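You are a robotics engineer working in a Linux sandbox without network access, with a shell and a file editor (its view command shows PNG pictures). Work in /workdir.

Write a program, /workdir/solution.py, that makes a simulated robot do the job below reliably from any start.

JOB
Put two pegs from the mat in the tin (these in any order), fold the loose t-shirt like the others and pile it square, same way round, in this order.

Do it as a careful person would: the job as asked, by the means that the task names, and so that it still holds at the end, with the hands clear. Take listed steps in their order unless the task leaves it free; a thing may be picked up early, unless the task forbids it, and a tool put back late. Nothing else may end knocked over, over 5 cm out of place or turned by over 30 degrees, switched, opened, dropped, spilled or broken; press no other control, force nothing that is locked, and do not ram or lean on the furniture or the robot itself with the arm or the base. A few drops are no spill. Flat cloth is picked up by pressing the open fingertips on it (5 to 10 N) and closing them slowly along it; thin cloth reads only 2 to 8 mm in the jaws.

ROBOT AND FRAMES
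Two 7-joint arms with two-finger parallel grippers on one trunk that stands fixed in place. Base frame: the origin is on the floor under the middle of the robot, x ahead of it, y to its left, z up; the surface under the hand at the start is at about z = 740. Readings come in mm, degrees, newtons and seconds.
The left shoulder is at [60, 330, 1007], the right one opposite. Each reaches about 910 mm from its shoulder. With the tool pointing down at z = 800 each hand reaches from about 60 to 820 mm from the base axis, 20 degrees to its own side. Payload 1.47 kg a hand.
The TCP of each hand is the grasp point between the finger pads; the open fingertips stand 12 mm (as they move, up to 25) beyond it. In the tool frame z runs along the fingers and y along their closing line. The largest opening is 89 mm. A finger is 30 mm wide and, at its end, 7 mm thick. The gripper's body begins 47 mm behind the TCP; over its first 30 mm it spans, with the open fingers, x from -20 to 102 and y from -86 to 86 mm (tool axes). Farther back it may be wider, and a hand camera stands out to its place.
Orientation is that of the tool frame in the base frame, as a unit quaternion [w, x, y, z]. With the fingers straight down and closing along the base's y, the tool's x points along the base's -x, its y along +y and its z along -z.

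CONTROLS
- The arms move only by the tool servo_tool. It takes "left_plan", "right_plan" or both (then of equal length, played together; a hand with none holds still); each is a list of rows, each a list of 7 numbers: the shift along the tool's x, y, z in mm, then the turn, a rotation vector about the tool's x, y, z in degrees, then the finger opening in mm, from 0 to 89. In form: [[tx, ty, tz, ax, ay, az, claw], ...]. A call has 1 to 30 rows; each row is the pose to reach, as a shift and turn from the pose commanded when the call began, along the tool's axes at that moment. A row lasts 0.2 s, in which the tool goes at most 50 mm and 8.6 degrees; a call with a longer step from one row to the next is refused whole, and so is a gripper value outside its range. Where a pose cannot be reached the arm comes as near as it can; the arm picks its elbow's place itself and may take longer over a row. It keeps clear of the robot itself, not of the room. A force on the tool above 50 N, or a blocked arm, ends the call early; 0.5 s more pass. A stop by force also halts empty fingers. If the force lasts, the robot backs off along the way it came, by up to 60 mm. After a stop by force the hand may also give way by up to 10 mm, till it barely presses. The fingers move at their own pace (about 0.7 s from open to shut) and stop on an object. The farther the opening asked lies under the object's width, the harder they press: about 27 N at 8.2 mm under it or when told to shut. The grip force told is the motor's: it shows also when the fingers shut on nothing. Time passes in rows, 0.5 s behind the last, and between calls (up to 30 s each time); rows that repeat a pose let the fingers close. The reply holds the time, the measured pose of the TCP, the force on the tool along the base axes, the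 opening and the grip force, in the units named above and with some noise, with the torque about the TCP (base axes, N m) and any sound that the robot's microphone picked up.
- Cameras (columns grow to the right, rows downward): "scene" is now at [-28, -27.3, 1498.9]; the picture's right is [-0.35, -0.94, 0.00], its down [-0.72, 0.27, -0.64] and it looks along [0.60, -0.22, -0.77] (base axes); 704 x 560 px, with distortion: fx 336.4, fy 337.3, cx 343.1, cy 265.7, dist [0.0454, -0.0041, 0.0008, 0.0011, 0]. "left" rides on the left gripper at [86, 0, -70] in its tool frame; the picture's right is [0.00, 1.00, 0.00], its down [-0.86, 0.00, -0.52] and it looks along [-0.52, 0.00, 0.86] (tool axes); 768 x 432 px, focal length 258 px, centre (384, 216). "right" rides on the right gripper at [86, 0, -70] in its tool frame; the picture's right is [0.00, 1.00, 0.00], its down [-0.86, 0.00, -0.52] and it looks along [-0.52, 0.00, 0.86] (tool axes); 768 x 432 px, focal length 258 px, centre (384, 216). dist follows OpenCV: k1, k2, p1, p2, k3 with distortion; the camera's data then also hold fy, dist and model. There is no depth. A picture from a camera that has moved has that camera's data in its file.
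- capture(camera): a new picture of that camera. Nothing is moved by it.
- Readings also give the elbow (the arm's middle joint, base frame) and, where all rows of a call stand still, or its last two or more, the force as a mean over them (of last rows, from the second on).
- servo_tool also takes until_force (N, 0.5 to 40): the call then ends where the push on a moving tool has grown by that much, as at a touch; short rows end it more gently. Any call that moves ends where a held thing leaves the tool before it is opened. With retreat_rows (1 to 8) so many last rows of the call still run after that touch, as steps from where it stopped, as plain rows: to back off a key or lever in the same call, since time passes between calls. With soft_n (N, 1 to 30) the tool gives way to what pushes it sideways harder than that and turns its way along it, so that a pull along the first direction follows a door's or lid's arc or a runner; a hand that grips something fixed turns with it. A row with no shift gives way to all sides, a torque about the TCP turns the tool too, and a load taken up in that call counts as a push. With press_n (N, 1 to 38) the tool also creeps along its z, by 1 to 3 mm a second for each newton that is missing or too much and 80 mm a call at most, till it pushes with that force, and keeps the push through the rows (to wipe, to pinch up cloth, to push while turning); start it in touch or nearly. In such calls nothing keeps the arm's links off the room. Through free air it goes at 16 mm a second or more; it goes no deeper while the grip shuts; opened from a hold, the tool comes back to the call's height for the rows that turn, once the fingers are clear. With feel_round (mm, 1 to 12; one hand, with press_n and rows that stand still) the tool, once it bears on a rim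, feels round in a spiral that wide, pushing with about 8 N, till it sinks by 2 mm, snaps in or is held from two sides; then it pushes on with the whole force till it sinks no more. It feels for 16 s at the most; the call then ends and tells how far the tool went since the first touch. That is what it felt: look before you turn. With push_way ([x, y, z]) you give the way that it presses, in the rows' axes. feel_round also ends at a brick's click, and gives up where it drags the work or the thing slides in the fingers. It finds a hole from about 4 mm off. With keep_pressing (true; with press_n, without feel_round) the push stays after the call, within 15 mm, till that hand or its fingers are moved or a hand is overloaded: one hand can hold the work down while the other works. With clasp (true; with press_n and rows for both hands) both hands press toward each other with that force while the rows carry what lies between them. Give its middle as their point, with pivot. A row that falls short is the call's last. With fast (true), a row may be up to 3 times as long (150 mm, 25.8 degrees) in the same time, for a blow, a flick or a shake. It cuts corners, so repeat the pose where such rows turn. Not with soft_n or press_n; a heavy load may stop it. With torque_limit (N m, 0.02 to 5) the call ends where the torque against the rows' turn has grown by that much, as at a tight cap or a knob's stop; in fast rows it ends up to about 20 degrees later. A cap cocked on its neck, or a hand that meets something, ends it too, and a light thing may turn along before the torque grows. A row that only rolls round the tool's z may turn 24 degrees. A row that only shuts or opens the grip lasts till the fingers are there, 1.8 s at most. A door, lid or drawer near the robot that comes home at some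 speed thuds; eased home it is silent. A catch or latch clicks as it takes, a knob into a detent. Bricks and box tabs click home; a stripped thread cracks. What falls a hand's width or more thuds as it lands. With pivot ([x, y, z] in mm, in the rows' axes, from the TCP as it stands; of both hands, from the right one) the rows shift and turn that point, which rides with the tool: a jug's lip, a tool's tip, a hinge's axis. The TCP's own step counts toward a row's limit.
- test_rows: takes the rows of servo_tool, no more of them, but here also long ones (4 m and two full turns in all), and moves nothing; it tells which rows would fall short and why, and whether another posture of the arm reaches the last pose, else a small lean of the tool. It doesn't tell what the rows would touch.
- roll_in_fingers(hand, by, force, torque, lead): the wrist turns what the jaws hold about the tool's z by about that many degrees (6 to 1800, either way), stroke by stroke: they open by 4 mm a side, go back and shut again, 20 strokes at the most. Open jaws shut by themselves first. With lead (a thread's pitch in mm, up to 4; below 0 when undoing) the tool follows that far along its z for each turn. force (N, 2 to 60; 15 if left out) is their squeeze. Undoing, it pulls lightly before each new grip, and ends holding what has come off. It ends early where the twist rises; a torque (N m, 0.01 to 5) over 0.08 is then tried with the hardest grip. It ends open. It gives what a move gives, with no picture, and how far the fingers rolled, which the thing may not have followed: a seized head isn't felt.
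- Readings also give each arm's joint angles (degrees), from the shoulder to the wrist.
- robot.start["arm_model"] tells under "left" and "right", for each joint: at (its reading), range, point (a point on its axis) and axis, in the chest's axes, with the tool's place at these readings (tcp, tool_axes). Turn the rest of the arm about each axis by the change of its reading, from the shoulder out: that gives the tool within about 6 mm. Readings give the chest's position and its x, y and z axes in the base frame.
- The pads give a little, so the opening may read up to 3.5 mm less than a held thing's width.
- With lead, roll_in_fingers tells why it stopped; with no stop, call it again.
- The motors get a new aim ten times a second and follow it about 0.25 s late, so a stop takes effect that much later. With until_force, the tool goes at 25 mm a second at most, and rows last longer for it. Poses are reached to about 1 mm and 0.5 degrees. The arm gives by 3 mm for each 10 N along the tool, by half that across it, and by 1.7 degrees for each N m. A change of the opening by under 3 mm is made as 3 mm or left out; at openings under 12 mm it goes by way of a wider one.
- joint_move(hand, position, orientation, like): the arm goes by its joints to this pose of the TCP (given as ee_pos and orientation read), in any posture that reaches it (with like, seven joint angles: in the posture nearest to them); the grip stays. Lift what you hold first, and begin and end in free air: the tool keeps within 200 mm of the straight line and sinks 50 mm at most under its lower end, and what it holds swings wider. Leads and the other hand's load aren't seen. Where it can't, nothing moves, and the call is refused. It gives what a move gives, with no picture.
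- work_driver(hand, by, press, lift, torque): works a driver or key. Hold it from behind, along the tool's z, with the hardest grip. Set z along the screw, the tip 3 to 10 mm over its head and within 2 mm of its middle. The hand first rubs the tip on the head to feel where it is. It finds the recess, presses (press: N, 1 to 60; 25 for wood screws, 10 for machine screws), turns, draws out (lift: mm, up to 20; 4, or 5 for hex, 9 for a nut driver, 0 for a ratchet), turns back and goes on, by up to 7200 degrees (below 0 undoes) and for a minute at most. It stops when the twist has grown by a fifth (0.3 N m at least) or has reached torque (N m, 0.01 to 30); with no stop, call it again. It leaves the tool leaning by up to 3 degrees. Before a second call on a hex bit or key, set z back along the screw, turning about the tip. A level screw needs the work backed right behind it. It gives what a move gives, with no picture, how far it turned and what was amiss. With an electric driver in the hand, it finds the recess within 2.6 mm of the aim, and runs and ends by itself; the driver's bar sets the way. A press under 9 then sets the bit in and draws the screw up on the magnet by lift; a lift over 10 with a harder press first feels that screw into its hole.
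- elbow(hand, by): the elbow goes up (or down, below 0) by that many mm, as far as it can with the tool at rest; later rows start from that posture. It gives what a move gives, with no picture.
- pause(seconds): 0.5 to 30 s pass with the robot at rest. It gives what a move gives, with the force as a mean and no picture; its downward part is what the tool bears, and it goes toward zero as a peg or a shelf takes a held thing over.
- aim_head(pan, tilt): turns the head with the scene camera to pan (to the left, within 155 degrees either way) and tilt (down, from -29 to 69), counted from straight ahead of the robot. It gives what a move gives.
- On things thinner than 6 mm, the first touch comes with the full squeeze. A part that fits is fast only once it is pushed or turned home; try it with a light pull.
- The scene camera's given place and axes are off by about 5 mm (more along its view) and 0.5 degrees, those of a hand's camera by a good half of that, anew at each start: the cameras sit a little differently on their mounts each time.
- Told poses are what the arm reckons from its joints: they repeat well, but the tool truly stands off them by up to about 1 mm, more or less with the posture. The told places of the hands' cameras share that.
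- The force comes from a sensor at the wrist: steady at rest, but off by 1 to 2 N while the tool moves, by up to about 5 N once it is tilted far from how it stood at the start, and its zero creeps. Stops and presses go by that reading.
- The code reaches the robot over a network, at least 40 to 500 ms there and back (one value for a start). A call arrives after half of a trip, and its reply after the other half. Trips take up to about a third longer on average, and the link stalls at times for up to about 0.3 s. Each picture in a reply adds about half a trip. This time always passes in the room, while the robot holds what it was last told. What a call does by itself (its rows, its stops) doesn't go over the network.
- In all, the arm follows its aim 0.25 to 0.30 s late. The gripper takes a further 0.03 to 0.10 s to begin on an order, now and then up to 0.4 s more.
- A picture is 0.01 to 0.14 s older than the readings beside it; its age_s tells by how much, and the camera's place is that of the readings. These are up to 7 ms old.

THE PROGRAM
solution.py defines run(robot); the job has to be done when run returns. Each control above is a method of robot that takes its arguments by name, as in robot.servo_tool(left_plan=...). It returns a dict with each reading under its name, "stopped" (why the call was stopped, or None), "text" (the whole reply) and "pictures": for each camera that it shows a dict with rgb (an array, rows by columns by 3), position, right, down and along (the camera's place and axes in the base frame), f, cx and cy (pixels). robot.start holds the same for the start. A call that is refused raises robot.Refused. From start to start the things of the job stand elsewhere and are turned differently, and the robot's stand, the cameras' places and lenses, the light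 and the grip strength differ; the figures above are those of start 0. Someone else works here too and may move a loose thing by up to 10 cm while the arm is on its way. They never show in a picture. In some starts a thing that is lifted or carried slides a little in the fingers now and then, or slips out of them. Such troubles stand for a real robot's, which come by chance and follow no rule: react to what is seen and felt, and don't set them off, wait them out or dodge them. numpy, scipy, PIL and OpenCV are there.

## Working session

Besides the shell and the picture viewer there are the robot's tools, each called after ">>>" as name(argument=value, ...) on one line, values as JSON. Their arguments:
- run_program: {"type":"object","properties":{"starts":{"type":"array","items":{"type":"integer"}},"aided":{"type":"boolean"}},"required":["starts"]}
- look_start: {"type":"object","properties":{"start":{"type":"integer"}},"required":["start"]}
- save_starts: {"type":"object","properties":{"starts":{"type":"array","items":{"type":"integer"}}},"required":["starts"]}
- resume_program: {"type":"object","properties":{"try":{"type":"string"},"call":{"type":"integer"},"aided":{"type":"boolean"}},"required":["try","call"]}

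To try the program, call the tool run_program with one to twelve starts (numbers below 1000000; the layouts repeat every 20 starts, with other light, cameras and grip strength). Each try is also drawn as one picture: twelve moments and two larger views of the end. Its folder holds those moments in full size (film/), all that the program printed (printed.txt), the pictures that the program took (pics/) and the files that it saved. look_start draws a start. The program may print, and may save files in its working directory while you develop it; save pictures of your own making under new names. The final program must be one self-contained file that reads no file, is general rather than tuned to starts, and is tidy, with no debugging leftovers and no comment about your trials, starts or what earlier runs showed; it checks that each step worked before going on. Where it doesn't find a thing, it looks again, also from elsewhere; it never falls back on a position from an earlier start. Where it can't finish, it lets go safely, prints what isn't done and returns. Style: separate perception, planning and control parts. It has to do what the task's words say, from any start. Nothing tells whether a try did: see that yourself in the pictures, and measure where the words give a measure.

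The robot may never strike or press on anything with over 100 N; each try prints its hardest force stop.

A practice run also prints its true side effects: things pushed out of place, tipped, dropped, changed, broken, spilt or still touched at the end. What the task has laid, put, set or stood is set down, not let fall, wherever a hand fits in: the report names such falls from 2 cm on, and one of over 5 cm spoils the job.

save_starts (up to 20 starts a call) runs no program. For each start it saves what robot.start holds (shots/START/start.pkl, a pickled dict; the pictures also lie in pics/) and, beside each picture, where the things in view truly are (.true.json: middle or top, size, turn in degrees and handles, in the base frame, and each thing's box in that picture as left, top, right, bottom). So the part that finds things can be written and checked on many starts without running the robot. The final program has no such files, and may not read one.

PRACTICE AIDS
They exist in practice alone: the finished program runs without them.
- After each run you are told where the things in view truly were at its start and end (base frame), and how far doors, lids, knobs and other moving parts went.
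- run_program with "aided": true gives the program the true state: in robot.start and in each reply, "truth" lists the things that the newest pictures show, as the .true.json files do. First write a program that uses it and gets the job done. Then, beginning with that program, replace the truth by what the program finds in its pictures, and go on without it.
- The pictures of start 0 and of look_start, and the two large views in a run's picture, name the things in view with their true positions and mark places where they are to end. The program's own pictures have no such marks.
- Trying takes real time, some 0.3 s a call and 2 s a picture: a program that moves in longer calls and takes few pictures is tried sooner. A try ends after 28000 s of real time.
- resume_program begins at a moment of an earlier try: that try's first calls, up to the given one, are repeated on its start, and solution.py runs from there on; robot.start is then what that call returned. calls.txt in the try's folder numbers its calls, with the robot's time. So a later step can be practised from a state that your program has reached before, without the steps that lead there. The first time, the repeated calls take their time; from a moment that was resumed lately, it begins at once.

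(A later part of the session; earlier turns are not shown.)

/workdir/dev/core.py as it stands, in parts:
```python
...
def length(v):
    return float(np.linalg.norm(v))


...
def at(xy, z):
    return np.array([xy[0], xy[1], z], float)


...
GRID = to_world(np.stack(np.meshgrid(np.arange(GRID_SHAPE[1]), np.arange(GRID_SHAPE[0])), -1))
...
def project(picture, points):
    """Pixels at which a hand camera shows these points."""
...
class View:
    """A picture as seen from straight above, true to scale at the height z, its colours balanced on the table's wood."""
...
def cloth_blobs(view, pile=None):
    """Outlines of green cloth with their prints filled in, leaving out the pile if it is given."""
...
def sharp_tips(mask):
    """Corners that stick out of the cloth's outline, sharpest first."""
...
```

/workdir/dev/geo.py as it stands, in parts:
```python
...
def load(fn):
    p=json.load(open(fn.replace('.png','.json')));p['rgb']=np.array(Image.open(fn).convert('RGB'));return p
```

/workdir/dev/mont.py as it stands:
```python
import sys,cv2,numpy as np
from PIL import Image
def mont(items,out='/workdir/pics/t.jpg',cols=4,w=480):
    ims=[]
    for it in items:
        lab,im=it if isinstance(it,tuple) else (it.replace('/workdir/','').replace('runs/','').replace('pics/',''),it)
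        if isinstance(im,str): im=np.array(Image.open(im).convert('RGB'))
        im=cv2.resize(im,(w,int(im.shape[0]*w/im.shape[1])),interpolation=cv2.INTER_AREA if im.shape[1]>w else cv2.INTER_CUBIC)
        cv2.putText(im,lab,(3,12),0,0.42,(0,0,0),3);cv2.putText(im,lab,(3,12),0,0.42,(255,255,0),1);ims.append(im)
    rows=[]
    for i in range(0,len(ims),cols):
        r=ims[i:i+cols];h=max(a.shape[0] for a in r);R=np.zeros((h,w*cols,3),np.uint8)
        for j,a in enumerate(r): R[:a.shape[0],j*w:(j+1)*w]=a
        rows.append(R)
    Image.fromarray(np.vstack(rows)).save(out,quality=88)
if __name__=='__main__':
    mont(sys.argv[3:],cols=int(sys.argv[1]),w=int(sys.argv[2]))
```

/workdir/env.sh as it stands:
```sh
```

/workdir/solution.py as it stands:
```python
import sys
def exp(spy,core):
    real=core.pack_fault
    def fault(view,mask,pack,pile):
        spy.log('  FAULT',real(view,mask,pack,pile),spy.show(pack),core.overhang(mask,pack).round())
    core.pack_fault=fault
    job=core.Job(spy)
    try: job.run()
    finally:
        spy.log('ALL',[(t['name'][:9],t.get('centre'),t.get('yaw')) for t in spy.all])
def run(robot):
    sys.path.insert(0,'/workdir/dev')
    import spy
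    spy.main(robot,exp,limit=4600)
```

>>> run_program(starts=[42,46,48,49,50,53,56,59], aided=true)

```text
start 42: the program ran to its end; ended at 228 s after 119 calls; force stops 0; side effects: none; picture: runs/017_start42/film.png
truly, at the start (base frame, mm): peg middle [456.0, -111.0, 756.0], turned -98.0 degrees; tin top [626.0, -103.0, 752.0], turned -87.0 degrees; peg middle [516.0, -109.0, 756.0], turned -73.0 degrees; green t-shirt middle [524.0, -365.0, 775.0], its own corners (two of the hem, then the upper outer ends) [[444.0, -360.0, 742.0], [519.0, -342.0, 741.0], [541.0, -463.0, 741.0], [463.0, -292.0, 743.0]], the middle of its top edge [615.0, -418.0, 741.0], 17% lying open; mat middle [556.0, -107.0, 744.0], turned -87.0 degrees; tin middle [626.0, -103.0, 768.0], turned -87.0 degrees
truly, at the end (base frame, mm): peg middle [642.0, -96.0, 760.0], turned -86.0 degrees; tin top [626.0, -103.0, 752.0], turned -87.0 degrees; peg middle [603.0, -99.0, 760.0], turned -88.0 degrees; green t-shirt middle [384.0, -413.0, 747.0], its own corners (two of the hem, then the upper outer ends) [[596.0, -217.0, 751.0], [603.0, -542.0, 743.0], [298.0, -630.0, 766.0], [284.0, -175.0, 747.0]], the middle of its top edge [375.0, -430.0, 746.0], 69% lying open; mat middle [556.0, -107.0, 744.0], turned -87.0 degrees; folded green t-shirt middle [529.0, -809.0, 779.0], turned -76.0 degrees; folded green t-shirt middle [539.0, -796.0, 758.0], turned -79.0 degrees; cream linen board middle [534.0, -805.0, 744.0], turned -77.0 degrees; tin middle [626.0, -103.0, 768.0], turned -87.0 degrees
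^^^^^^^^^^^^^^^^^^^^^^^^^^^^^^^^^^^^^^^^^^^^^^^^^^^^^^^^^^
  File "/workdir/dev/core.py", line 742, in move
    raise Mishap(stopped or "a pose was out of reach")
core.Mishap: a pose was out of reach

start 46: the program ran to its end; ended at 409 s after 203 calls; force stops 0; side effects: te tee is still touched; picture: runs/017_start46/film.png
truly, at the start (base frame, mm): peg middle [497.0, -64.0, 756.0], turned -69.0 degrees; tin top [606.0, -51.0, 752.0], turned -83.0 degrees; peg middle [437.0, -71.0, 756.0], turned -94.0 degrees; green t-shirt middle [506.0, -385.0, 775.0], its own corners (two of the hem, then the upper outer ends) [[587.0, -389.0, 742.0], [511.0, -408.0, 741.0], [490.0, -287.0, 741.0], [567.0, -458.0, 743.0]], the middle of its top edge [415.0, -332.0, 741.0], 17% lying open; mat middle [537.0, -59.0, 744.0], turned -83.0 degrees; tin middle [606.0, -51.0, 768.0], turned -83.0 degrees
truly, at the end (base frame, mm): peg middle [612.0, -55.0, 760.0], turned -84.0 degrees; tin top [595.0, -55.0, 752.0], turned -84.0 degrees; peg middle [574.0, -60.0, 760.0], turned -83.0 degrees; green t-shirt middle [421.0, -267.0, 998.0], its own corners (two of the hem, then the upper outer ends) [[477.0, -186.0, 926.0], [378.0, -193.0, 759.0], [436.0, -315.0, 788.0], [422.0, -245.0, 1282.0]], the middle of its top edge [483.0, -213.0, 1034.0], 11% lying open; mat middle [525.0, -62.0, 744.0], turned -84.0 degrees; tin middle [595.0, -55.0, 768.0], turned -84.0 degrees
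~~~~~~~~~^^^^^^^^^^^^^^^^^^^^
  File "/workdir/dev/spy.py", line 26, in servo_tool
    if time.time()-s.t0>s.limit: raise TimeoutError
                                 ^^^^^^^^^^^^^^^^^^
TimeoutError

start 48: the program ran to its end; ended at 397 s after 220 calls; force stops 0; side effects: te tee is still touched; picture: runs/017_start48/film.png
truly, at the start (base frame, mm): peg middle [490.0, 29.0, 756.0], turned -76.0 degrees; tin top [600.0, 28.0, 752.0], turned -90.0 degrees; peg middle [430.0, 29.0, 756.0], turned -101.0 degrees; green t-shirt middle [506.0, -385.0, 775.0], its own corners (two of the hem, then the upper outer ends) [[587.0, -389.0, 742.0], [511.0, -408.0, 741.0], [490.0, -287.0, 741.0], [567.0, -458.0, 743.0]], the middle of its top edge [415.0, -332.0, 741.0], 17% lying open; tin middle [600.0, 28.0, 768.0], turned -90.0 degrees; mat middle [530.0, 28.0, 744.0], turned -90.0 degrees
truly, at the end (base frame, mm): peg middle [621.0, 38.0, 760.0], turned -88.0 degrees; tin top [600.0, 28.0, 752.0], turned -90.0 degrees; peg middle [584.0, 25.0, 760.0], turned -91.0 degrees; green t-shirt middle [410.0, -277.0, 1114.0], its own corners (two of the hem, then the upper outer ends) [[421.0, -254.0, 1292.0], [483.0, -233.0, 958.0], [453.0, -217.0, 1080.0], [324.0, -255.0, 986.0]], the middle of its top edge [400.0, -254.0, 1258.0], 11% lying open; mat middle [530.0, 28.0, 744.0], turned -90.0 degrees; tin middle [600.0, 28.0, 768.0], turned -90.0 degrees
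~~~~~~~~~^^^^^^^^^^^^^^^^^^^^
  File "/workdir/dev/spy.py", line 26, in servo_tool
    if time.time()-s.t0>s.limit: raise TimeoutError
                                 ^^^^^^^^^^^^^^^^^^
TimeoutError

start 49: the program ran to its end; ended at 407 s after 196 calls; force stops 0; side effects: none; picture: runs/017_start49/film.png
truly, at the start (base frame, mm): peg middle [482.0, -57.0, 756.0], turned -95.0 degrees; tin top [586.0, -92.0, 752.0], turned -109.0 degrees; peg middle [425.0, -37.0, 756.0], turned -120.0 degrees; green t-shirt middle [506.0, -385.0, 775.0], its own corners (two of the hem, then the upper outer ends) [[587.0, -389.0, 742.0], [511.0, -408.0, 741.0], [490.0, -287.0, 741.0], [567.0, -458.0, 743.0]], the middle of its top edge [415.0, -332.0, 741.0], 17% lying open; mat middle [520.0, -69.0, 744.0], turned -109.0 degrees; tin middle [586.0, -92.0, 768.0], turned -109.0 degrees
truly, at the end (base frame, mm): peg middle [605.0, -93.0, 760.0], turned -109.0 degrees; tin top [586.0, -92.0, 752.0], turned -109.0 degrees; peg middle [568.0, -80.0, 760.0], turned -109.0 degrees; green t-shirt middle [496.0, -383.0, 747.0], its own corners (two of the hem, then the upper outer ends) [[722.0, -237.0, 745.0], [738.0, -522.0, 746.0], [360.0, -431.0, 752.0], [361.0, -354.0, 754.0]], the middle of its top edge [286.0, -388.0, 744.0], 60% lying open; mat middle [520.0, -69.0, 744.0], turned -109.0 degrees; tin middle [586.0, -92.0, 768.0], turned -109.0 degrees; folded green t-shirt middle [488.0, -767.0, 779.0], turned -95.0 degrees; folded green t-shirt middle [497.0, -769.0, 758.0], turned -97.0 degrees; cream linen board middle [494.0, -765.0, 744.0], turned -96.0 degrees
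~~~~~~~~~^^^^^^^^^^^^^^^^^^^^
  File "/workdir/dev/spy.py", line 26, in servo_tool
    if time.time()-s.t0>s.limit: raise TimeoutError
                                 ^^^^^^^^^^^^^^^^^^
TimeoutError

start 50: the program ran to its end; ended at 403 s after 211 calls; force stops 0; side effects: te board was pushed out of place; te tee is still touched; picture: runs/017_start50/film.png
truly, at the start (base frame, mm): peg middle [464.0, -16.0, 756.0], turned -71.0 degrees; tin top [574.0, -6.0, 752.0], turned -85.0 degrees; peg middle [405.0, -21.0, 756.0], turned -96.0 degrees; green t-shirt middle [524.0, -365.0, 775.0], its own corners (two of the hem, then the upper outer ends) [[444.0, -360.0, 742.0], [519.0, -342.0, 741.0], [541.0, -463.0, 741.0], [463.0, -292.0, 743.0]], the middle of its top edge [615.0, -418.0, 741.0], 17% lying open; tin middle [574.0, -6.0, 768.0], turned -85.0 degrees; mat middle [504.0, -12.0, 744.0], turned -85.0 degrees
truly, at the end (base frame, mm): peg middle [587.0, -9.0, 760.0], turned -83.0 degrees; tin top [571.0, -10.0, 752.0], turned -83.0 degrees; peg middle [549.0, -13.0, 760.0], turned -83.0 degrees; green t-shirt middle [453.0, -336.0, 799.0], its own corners (two of the hem, then the upper outer ends) [[568.0, -227.0, 780.0], [513.0, -463.0, 771.0], [461.0, -375.0, 794.0], [493.0, -361.0, 806.0]], the middle of its top edge [562.0, -347.0, 773.0], 29% lying open; folded green t-shirt middle [415.0, -326.0, 779.0], turned -95.0 degrees; folded green t-shirt middle [451.0, -330.0, 758.0], turned -94.0 degrees; cream linen board middle [468.0, -332.0, 744.0], turned -91.0 degrees; mat middle [502.0, -18.0, 744.0], turned -84.0 degrees; tin middle [571.0, -10.0, 768.0], turned -83.0 degrees
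~~~~~~~~~^^^^^^^^^^^^^^^^^^^^
  File "/workdir/dev/spy.py", line 26, in servo_tool
    if time.time()-s.t0>s.limit: raise TimeoutError
                                 ^^^^^^^^^^^^^^^^^^
TimeoutError

start 53: the program ran to its end; ended at 422 s after 179 calls; force stops 0; side effects: te tee is still touched; picture: runs/017_start53/film.png
truly, at the start (base frame, mm): peg middle [421.0, -114.0, 756.0], turned -100.0 degrees; tin top [591.0, -110.0, 752.0], turned -89.0 degrees; peg middle [481.0, -112.0, 756.0], turned -75.0 degrees; green t-shirt middle [506.0, -385.0, 775.0], its own corners (two of the hem, then the upper outer ends) [[587.0, -389.0, 742.0], [511.0, -408.0, 741.0], [490.0, -287.0, 741.0], [567.0, -458.0, 743.0]], the middle of its top edge [415.0, -332.0, 741.0], 17% lying open; mat middle [521.0, -111.0, 744.0], turned -89.0 degrees; tin middle [591.0, -110.0, 768.0], turned -89.0 degrees; folded green t-shirt middle [565.0, -767.0, 779.0], turned -90.0 degrees; folded green t-shirt middle [574.0, -764.0, 758.0], turned -92.0 degrees; cream linen board middle [571.0, -765.0, 744.0], turned -91.0 degrees
truly, at the end (base frame, mm): peg middle [606.0, -109.0, 760.0], turned -87.0 degrees; tin top [591.0, -109.0, 752.0], turned -89.0 degrees; peg middle [566.0, -113.0, 760.0], turned -86.0 degrees; green t-shirt middle [502.0, -369.0, 747.0], its own corners (two of the hem, then the upper outer ends) [[754.0, -251.0, 762.0], [707.0, -412.0, 768.0], [354.0, -449.0, 750.0], [367.0, -354.0, 755.0]], the middle of its top edge [287.0, -384.0, 742.0], 56% lying open; mat middle [522.0, -111.0, 744.0], turned -89.0 degrees; tin middle [591.0, -109.0, 768.0], turned -89.0 degrees; folded green t-shirt middle [574.0, -764.0,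 758.0], turned -92.0 degrees; folded green t-shirt middle [565.0, -767.0, 779.0], turned -90.0 degrees; cream linen board middle [571.0, -765.0, 744.0], turned -91.0 degrees
s, **options)
    ~~~~~~~~~~~~~~~^^^^^^^^^^^^^^^^^^
  File "/workdir/dev/core.py", line 810, in pinch
    raise Mishap("the %s hand caught no cloth" % hand)
core.Mishap: the left hand caught no cloth

start 56: the program ran to its end; ended at 406 s after 220 calls; force stops 0; side effects: te board was pushed out of place; picture: runs/017_start56/film.png
truly, at the start (base frame, mm): peg middle [503.0, -19.0, 756.0], turned -78.0 degrees; tin top [612.0, -23.0, 752.0], turned -92.0 degrees; peg middle [443.0, -17.0, 756.0], turned -103.0 degrees; green t-shirt middle [524.0, -365.0, 775.0], its own corners (two of the hem, then the upper outer ends) [[444.0, -360.0, 742.0], [519.0, -342.0, 741.0], [541.0, -463.0, 741.0], [463.0, -292.0, 743.0]], the middle of its top edge [615.0, -418.0, 741.0], 17% lying open; tin middle [612.0, -23.0, 768.0], turned -92.0 degrees; mat middle [543.0, -20.0, 744.0], turned -92.0 degrees
truly, at the end (base frame, mm): peg middle [629.0, -21.0, 760.0], turned -93.0 degrees; tin top [613.0, -23.0, 752.0], turned -92.0 degrees; peg middle [591.0, -19.0, 760.0], turned -92.0 degrees; green t-shirt middle [455.0, -342.0, 799.0], its own corners (two of the hem, then the upper outer ends) [[584.0, -218.0, 768.0], [517.0, -474.0, 768.0], [396.0, -411.0, 814.0], [480.0, -363.0, 794.0]], the middle of its top edge [559.0, -368.0, 780.0], 30% lying open; folded green t-shirt middle [428.0, -326.0, 779.0], turned -97.0 degrees; folded green t-shirt middle [452.0, -330.0, 758.0], turned -96.0 degrees; cream linen board middle [469.0, -330.0, 744.0], turned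 -91.0 degrees; mat middle [543.0, -20.0, 744.0], turned -92.0 degrees; tin middle [613.0, -23.0, 768.0], turned -92.0 degrees
~~~~~~~~~^^^^^^^^^^^^^^^^^^^^
  File "/workdir/dev/spy.py", line 26, in servo_tool
    if time.time()-s.t0>s.limit: raise TimeoutError
                                 ^^^^^^^^^^^^^^^^^^
TimeoutError

start 59: the program ran to its end; ended at 382 s after 213 calls; force stops 1, the hardest at 50 N; side effects: te board was pushed out of place; te pile is still touched; picture: runs/017_start59/film.png
truly, at the start (base frame, mm): peg middle [409.0, -8.0, 756.0], turned -107.0 degrees; tin top [578.0, -26.0, 752.0], turned -96.0 degrees; peg middle [469.0, -14.0, 756.0], turned -82.0 degrees; green t-shirt middle [524.0, -365.0, 775.0], its own corners (two of the hem, then the upper outer ends) [[444.0, -360.0, 742.0], [519.0, -342.0, 741.0], [541.0, -463.0, 741.0], [463.0, -292.0, 743.0]], the middle of its top edge [615.0, -418.0, 741.0], 17% lying open; mat middle [509.0, -19.0, 744.0], turned -96.0 degrees; tin middle [578.0, -26.0, 768.0], turned -96.0 degrees
truly, at the end (base frame, mm): peg middle [599.0, -22.0, 760.0], turned -96.0 degrees; tin top [579.0, -26.0, 752.0], turned -96.0 degrees; peg middle [561.0, -18.0, 760.0], turned -96.0 degrees; green t-shirt middle [453.0, -333.0, 796.0], its own corners (two of the hem, then the upper outer ends) [[563.0, -198.0, 788.0], [571.0, -453.0, 749.0], [456.0, -334.0, 794.0], [486.0, -354.0, 795.0]], the middle of its top edge [561.0, -349.0, 797.0], 33% lying open; folded green t-shirt middle [459.0, -327.0, 779.0], turned -88.0 degrees; cream linen board middle [464.0, -324.0, 744.0], turned -90.0 degrees; folded green t-shirt middle [469.0, -322.0, 758.0], turned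 -91.0 degrees; mat middle [509.0, -19.0, 744.0], turned -96.0 degrees; tin middle [579.0, -26.0, 768.0], turned -96.0 degrees
a pose was out of reach")
core.Mishap: stopped in row 4 (right hand): the force on the tool passed its limit at 50 N (the readings are from after the stop); the commanded pose is now the measured one
```

```bash
cd /workdir; . ./env.sh; python3 dev/strip.py 017 42,46,48,49 '^r.*(spread|fold_|pack|square|board)' 10 190; cp pics/t.jpg pics/t1.jpg; python3 dev/strip.py 017 50,53,56,59 '^r.*(spread|fold_|pack|square|board)' 10 190; grep -h "PRINT\|FAULT" runs/017*/log.txt | cut -c1-200
```

```text
[2934|227.0|c118] PRINT Spreading the shirt again: a pose was out of reach
[20|16.8|c8] PRINT Trying a peg again: a finger came down on something
[3003|251.5|c129] PRINT Spreading the shirt again: a pose was out of reach
[3272|268.5|c150] PRINT Spreading the shirt again: a pose was out of reach
[3557|290.9|c164] PRINT Spreading the shirt again: something slipped out of the fingers
[4445|372.3|c206] PRINT Spreading the shirt again: something slipped out of the fingers
[4241|354.0|c186]   FAULT it measures 262 by 238 mm (F(613,-339,1.0),261.7,237.5) [8. 9. 3. 2.]
[4305|364.0|c192]   FAULT it measures 261 by 239 mm (F(764,-324,2.6),261.1,238.6) [ 7. 11.  4.  3.]
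[4342|380.7|c203]   FAULT it measures 261 by 240 mm (F(763,-324,2.5),261.3,239.7) [ 7. 11.  4.  2.]
[21|15.7|c8] PRINT Trying a peg again: a finger came down on something
[4184|353.0|c194]   FAULT it measures 238 by 223 mm (F(622,-344,-0.7),237.8,223.0) [5. 9. 6. 2.]
[4250|362.6|c200]   FAULT it measures 238 by 226 mm (F(756,-327,-1.9),237.8,225.8) [6. 8. 8. 3.]
[4295|383.7|c211]   FAULT it measures 237 by 227 mm (F(756,-328,-1.3),237.0,226.7) [ 6. 10.  9.  4.]
[3537|323.5|c183]   FAULT it measures 255 by 233 mm (F(606,-355,0.0),255.1,232.7) [ 5. 12.  3.  2.]
[3702|333.2|c189]   FAULT it measures 255 by 236 mm (F(764,-326,1.0),255.3,235.8) [ 5. 10.  3.  2.]
[3748|350.4|c200]   FAULT it measures 255 by 235 mm (F(764,-327,1.0),255.4,235.4) [ 6. 11.  4.  2.]
[4151|375.7|c211] PRINT overhang [25. 10. 31.  4.] Pile(frame=<core.Frame object at 0x7f65ecaebee0>, width=np.float64(204.22716513523346), depth=np.float64(226.1068441627529), top=785.7961194377793)
```

View /workdir/pics/t1.jpg

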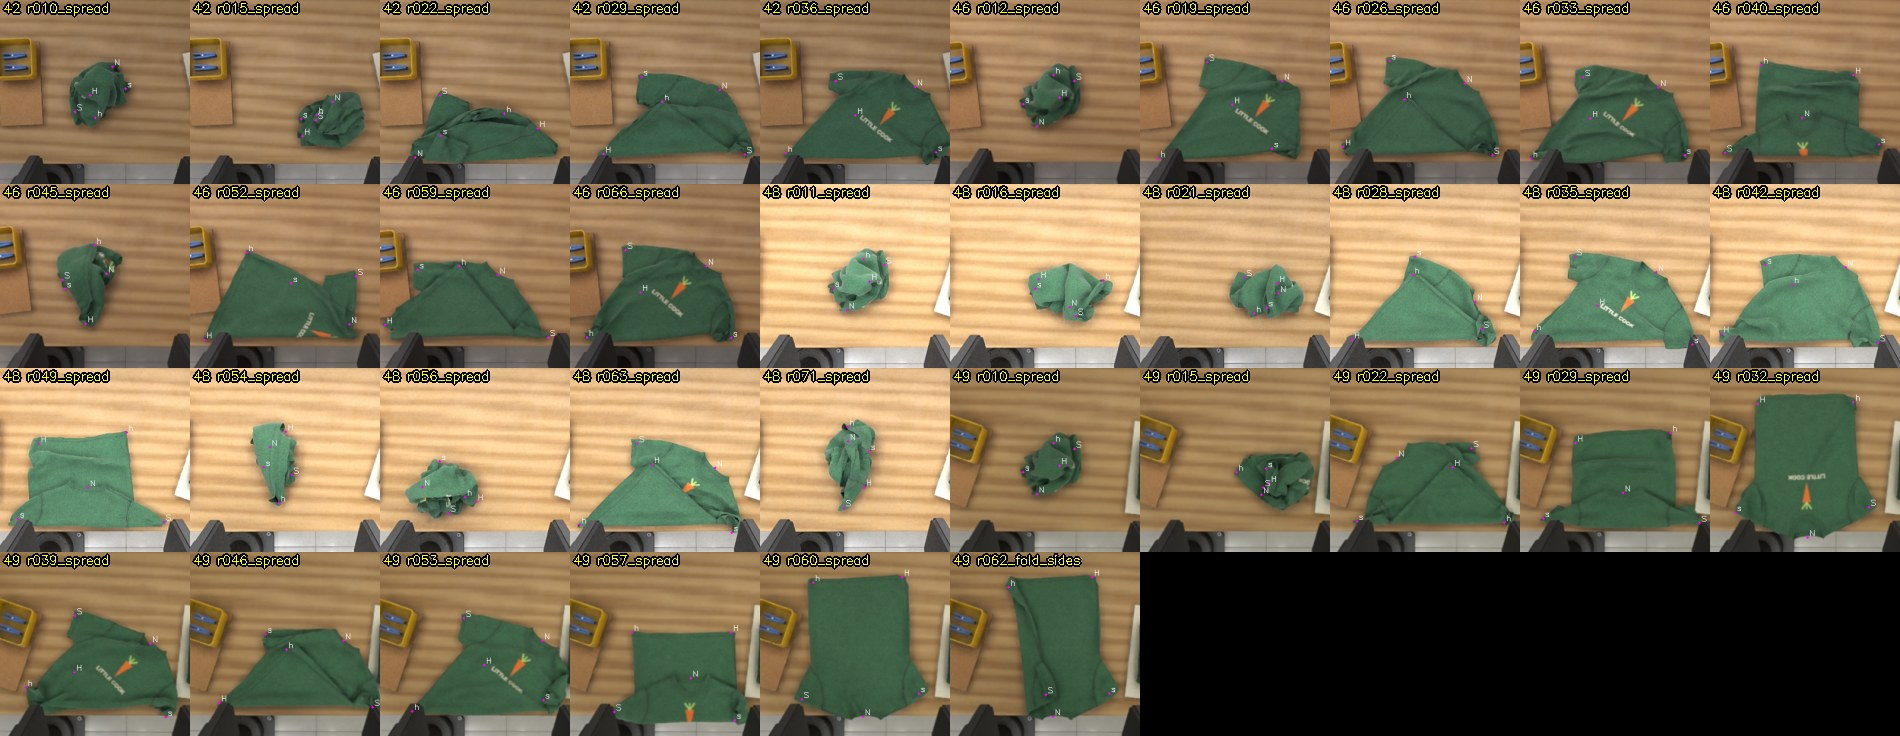

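View /workdir/pics/t.jpg

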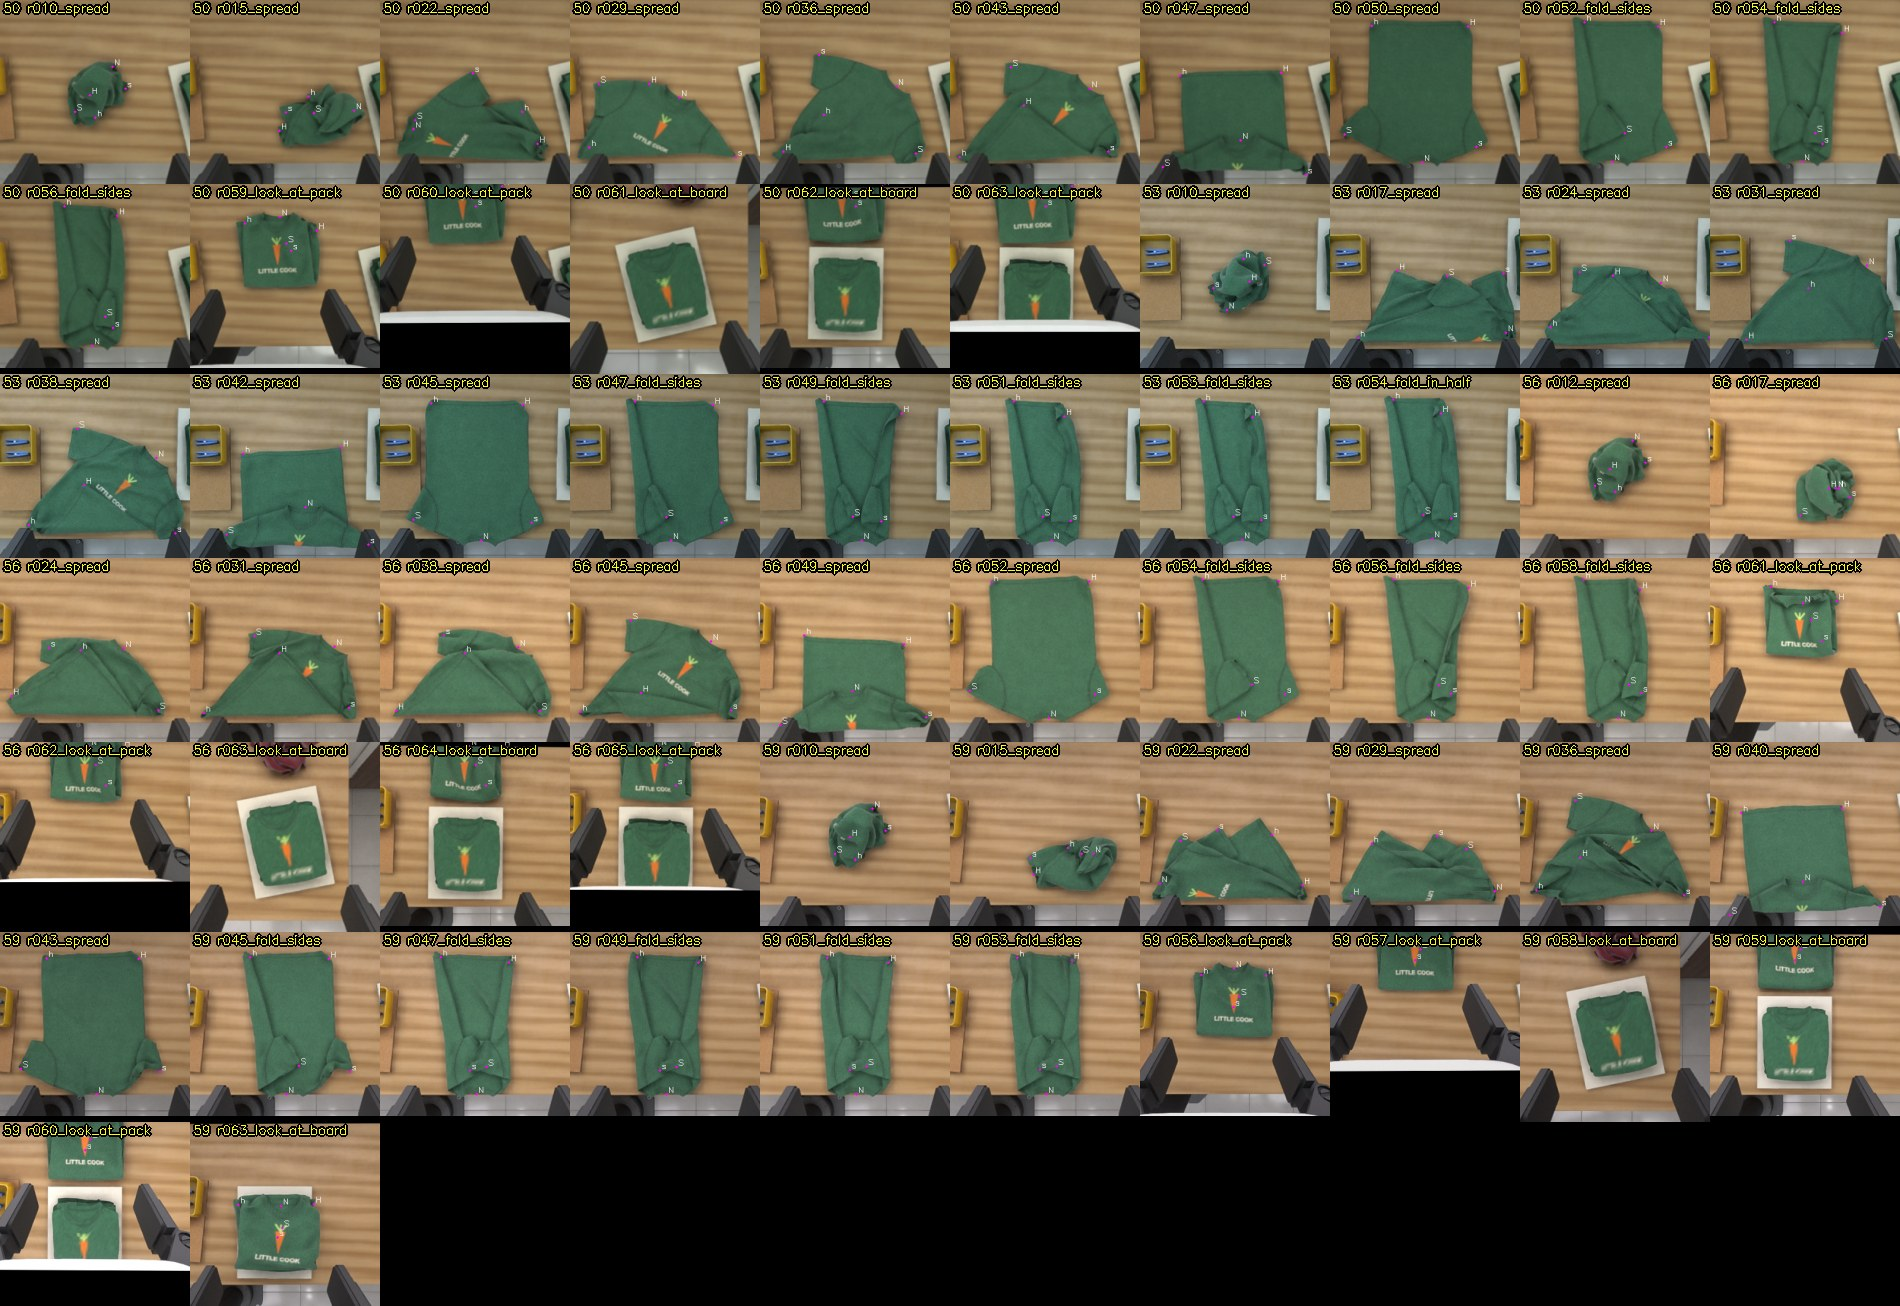

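```bash
cd /workdir; . ./env.sh; cat runs/008_start8/solution.py; for d in runs/008_start{8,9,13,10,12,16} runs/017_start{46,48,49,53,42,50,56,59}; do echo $d $(grep -A4 "r01[012]_spread" $d/log.txt | grep -m1 "press_n r\|pinch 3 r\|pinch 2 r" | cut -d' ' -f2-20| sed 's/F \[[^]]*\]//'); grep -A8 "r01[012]_spread" $d/log.txt | grep -m2 "press_n r\|take_lowest" | cut -d' ' -f2-20| sed 's/F \[[^]]*\]//'; done
```

```text
import sys
C=[(44,2,0,55),(44,-12,0,55),(70,2,0,55),(44,2,60,65),(30,-8,60,65),(44,-12,0,20)]
V=[(['peel','lift','edge'][i%3],[35,60,0,35][i%4],['one','two'][i//2%2],[50,110][i//3%2],C[i//2]) for i in range(12)]
def exp(spy,core):
    import numpy as np
    core.HEM_LAY,core.FLAP_LEAN,core.HALF,core.ARCH,core.CARRY=V[spy.id%12];spy.log(V[spy.id%12])
    job=core.Job(spy);orig=job.first_grip;n=[0]
    def first(mask):
        n[0]+=1
        if n[0]>1: return orig(mask)
        p=np.array(spy.truth['own_corners'][2][:2]);d=core.unit(np.array(spy.truth['centre'][:2])-p)
        return core.Grip(p,core.across(d),25.)
    job.first_grip=first
    job.run()
def run(robot):
    sys.path.insert(0,'/workdir/dev')
    import spy
    spy.main(robot,exp,limit=3200)
runs/008_start8
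spread.pinch 7 press_n r [492,-287,769] gap 3.6  q [-31,18,35,136,-21,31,102]; 
spread.take_lowest_corner 12 r [421,-253,1309] gap 3.6  q [-35,-5,41,62,5,120,98]; 
runs/008_start9
spread.pinch 7 press_n r [492,-287,769] gap 4.8  q [-32,18,36,136,-22,31,102]; 
spread.take_lowest_corner 12 r [421,-255,1309] gap 4.0  q [-36,-6,42,62,5,119,98]; 
runs/008_start13
spread.pinch 7 press_n r [492,-287,768] gap 5.6  q [-32,18,37,136,-22,31,103]; 
spread.take_lowest_corner 12 r [420,-252,1310] gap 4.4  q [-37,-6,43,61,5,120,98]; 
runs/008_start10
spread.pinch 7 press_n r [543,-463,769] gap 5.3  q [-27,24,12,122,-9,34,71]; 
spread.take_lowest_corner 13 r [423,-251,1308] gap 4.4  q [-17,-3,27,60,2,120,101]; 
runs/008_start12
spread.pinch 7 press_n r [542,-464,769] gap 3.5  q [-29,24,13,122,-9,34,71]; 
spread.take_lowest_corner 13 r [422,-249,1307] gap 3.5  q [-18,-4,28,61,2,120,101]; 
runs/008_start16
spread.pinch 7 press_n r [542,-464,769] gap 4.0  q [-29,24,13,122,-9,34,71]; 
spread.take_lowest_corner 13 r [426,-250,1308] gap 4.0  q [-17,-2,28,60,2,120,101]; 
runs/017_start46
pinch.press 7 press_n r [432,-324,770] gap 3.7  q [-27,6,27,150,-8,25,45]; 
spread.take_lowest_corner 12 r [422,-253,1310] gap 2.3  q [-33,-4,39,61,4,120,99]; 
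runs/017_start48
pinch.press 7 press_n r [606,-446,770] gap 6.9  q [-19,32,8,108,-6,40,23]; 
spread.take_lowest_corner 13 r [420,-250,1308] gap 3.9  q [-9,-4,19,62,2,120,101]; 
runs/017_start49
pinch.press 7 press_n r [428,-326,769] gap 2.8  q [-29,6,29,150,-7,25,44]; 
spread.take_lowest_corner 12 r [420,-251,1309] gap 2.0  q [-34,-5,41,62,5,120,99]; 
runs/017_start53
pinch.press 7 press_n r [421,-320,768] gap 3.8  q [-28,5,28,152,-6,24,41]; 
spread.take_lowest_corner 12 r [421,-249,1308] gap 2.6  q [-34,-5,41,61,4,120,99]; 
runs/017_start42
pinch.press 7 press_n r [435,-304,770] gap 7.3  q [-23,7,26,148,-8,26,38]; 
spread.take_lowest_corner 12 r [419,-251,1310] gap 6.4  q [-31,-6,38,62,4,120,99]; 
runs/017_start50
pinch.press 7 press_n r [435,-299,770] gap 6.3  q [-25,7,28,149,-8,25,38]; 
spread.take_lowest_corner 12 r [422,-249,1308] gap 3.8  q [-32,-4,41,60,3,120,100]; 
runs/017_start56
pinch.press 7 press_n r [535,-459,770] gap 7.8  q [-30,23,15,124,-10,34,85]; 
spread.take_lowest_corner 13 r [421,-250,1309] gap 4.0  q [-19,-4,29,60,2,120,101]; 
runs/017_start59
pinch.press 7 press_n r [437,-302,770] gap 5.9  q [-24,7,27,148,-7,25,38]; 
spread.take_lowest_corner 12 r [423,-248,1308] gap 5.2  q [-31,-4,40,60,3,120,100]; 
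```

```bash
cd /workdir; . ./env.sh; cat > tmp/c4.py <<'E'
from core import *
from geo import load
from mont import mont
import glob
it=[]
for f in ['017_start46/r012_spread','017_start48/r011_spread','017_start53/r010_spread','017_start42/r010_spread','017_start56/r012_spread','017_start59/r010_spread']:
    p=load('runs/'+f+'.png');v=View(p,744);c=np.array(p['truth']['centre'])
    m=min(cloth_blobs(v),key=lambda m:length(GRID[m].mean(0)-c[:2]))
    u,w=project(p,c*[1,1,0]+[0,0,744]).astype(int);S=5
    im=cv2.resize(p['rgb'][w-65:w+65,u-65:u+65],None,fx=S,fy=S,interpolation=cv2.INTER_CUBIC)
    px=lambda P:tuple(((project(p,P)-(u-65,w-65)+0.5)*S).astype(int).tolist())
    for q,l in zip(p['truth']['own_corners']+[p['truth']['neck']],'hHsSN'): cv2.circle(im,px(q),3,(255,0,255),-1);cv2.putText(im,l,px(q),0,0.7,(255,255,255),1)
    for i,(t,d) in enumerate(sharp_tips(m)): cv2.putText(im,str(i),px(at(t,744)),0,0.7,(255,255,0),2)
    it.append((f,im))
mont(it,cols=3,w=620)
E
python3 tmp/c4.py
```

```text
(no output)
```

View /workdir/pics/t.jpg

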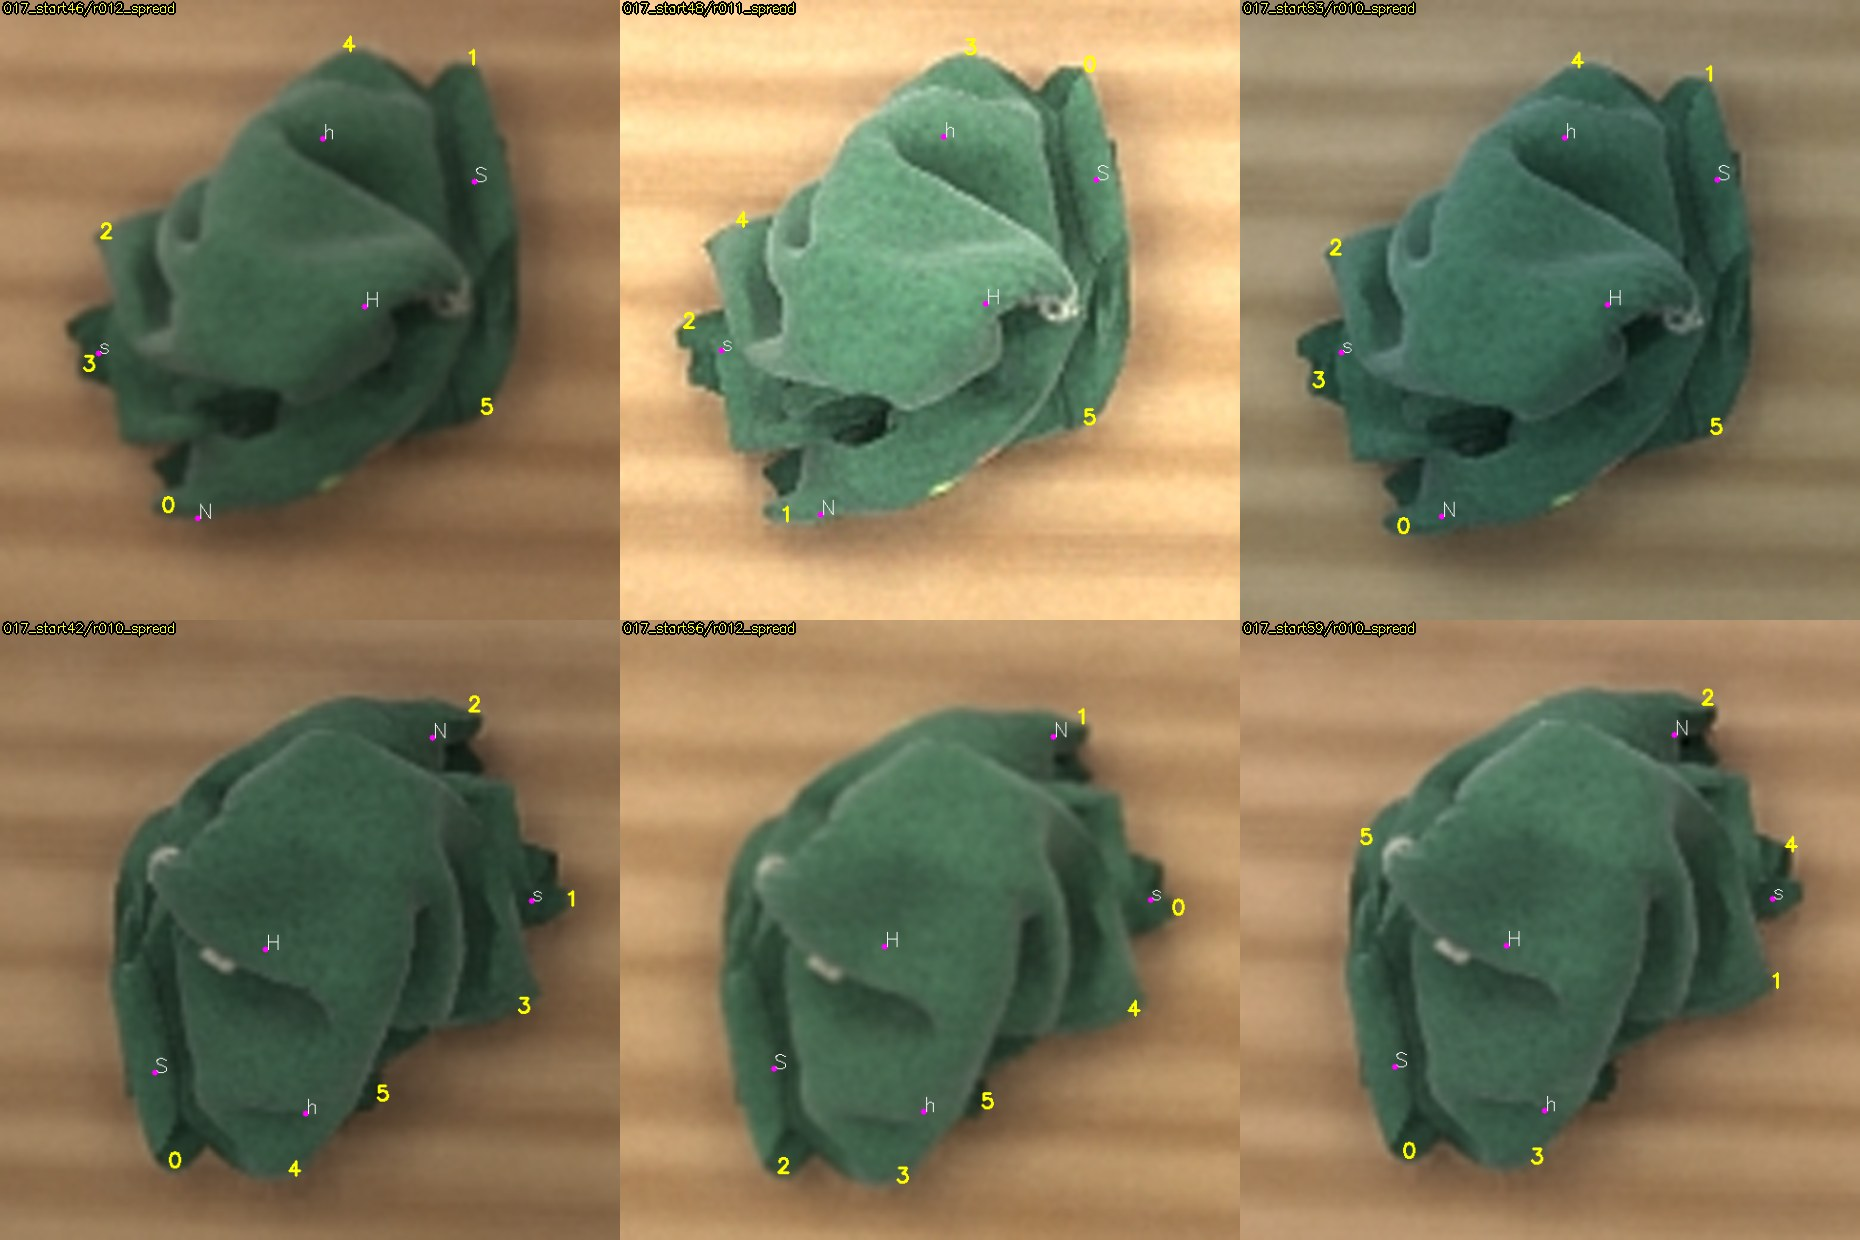

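```bash
cd /workdir; . ./env.sh; ls; wc -l parts/*.py dev/*.py
```

```text
dev
env.sh
parts
pics
runs
shots
sim
solution.py
stamps
start0
tmp
   114 parts/1_geometry.py
   335 parts/2_perception.py
   220 parts/3_planning.py
   150 parts/4_control.py
   453 parts/5_job.py
   217 dev/base.py
  1272 dev/core.py
    19 dev/dry.py
     9 dev/ed.py
   116 dev/ex.py
    28 dev/fake.py
    30 dev/geo.py
    76 dev/lib.py
    17 dev/mont.py
    64 dev/spy.py
    24 dev/strip.py
    16 dev/tops.py
  3160 total
```

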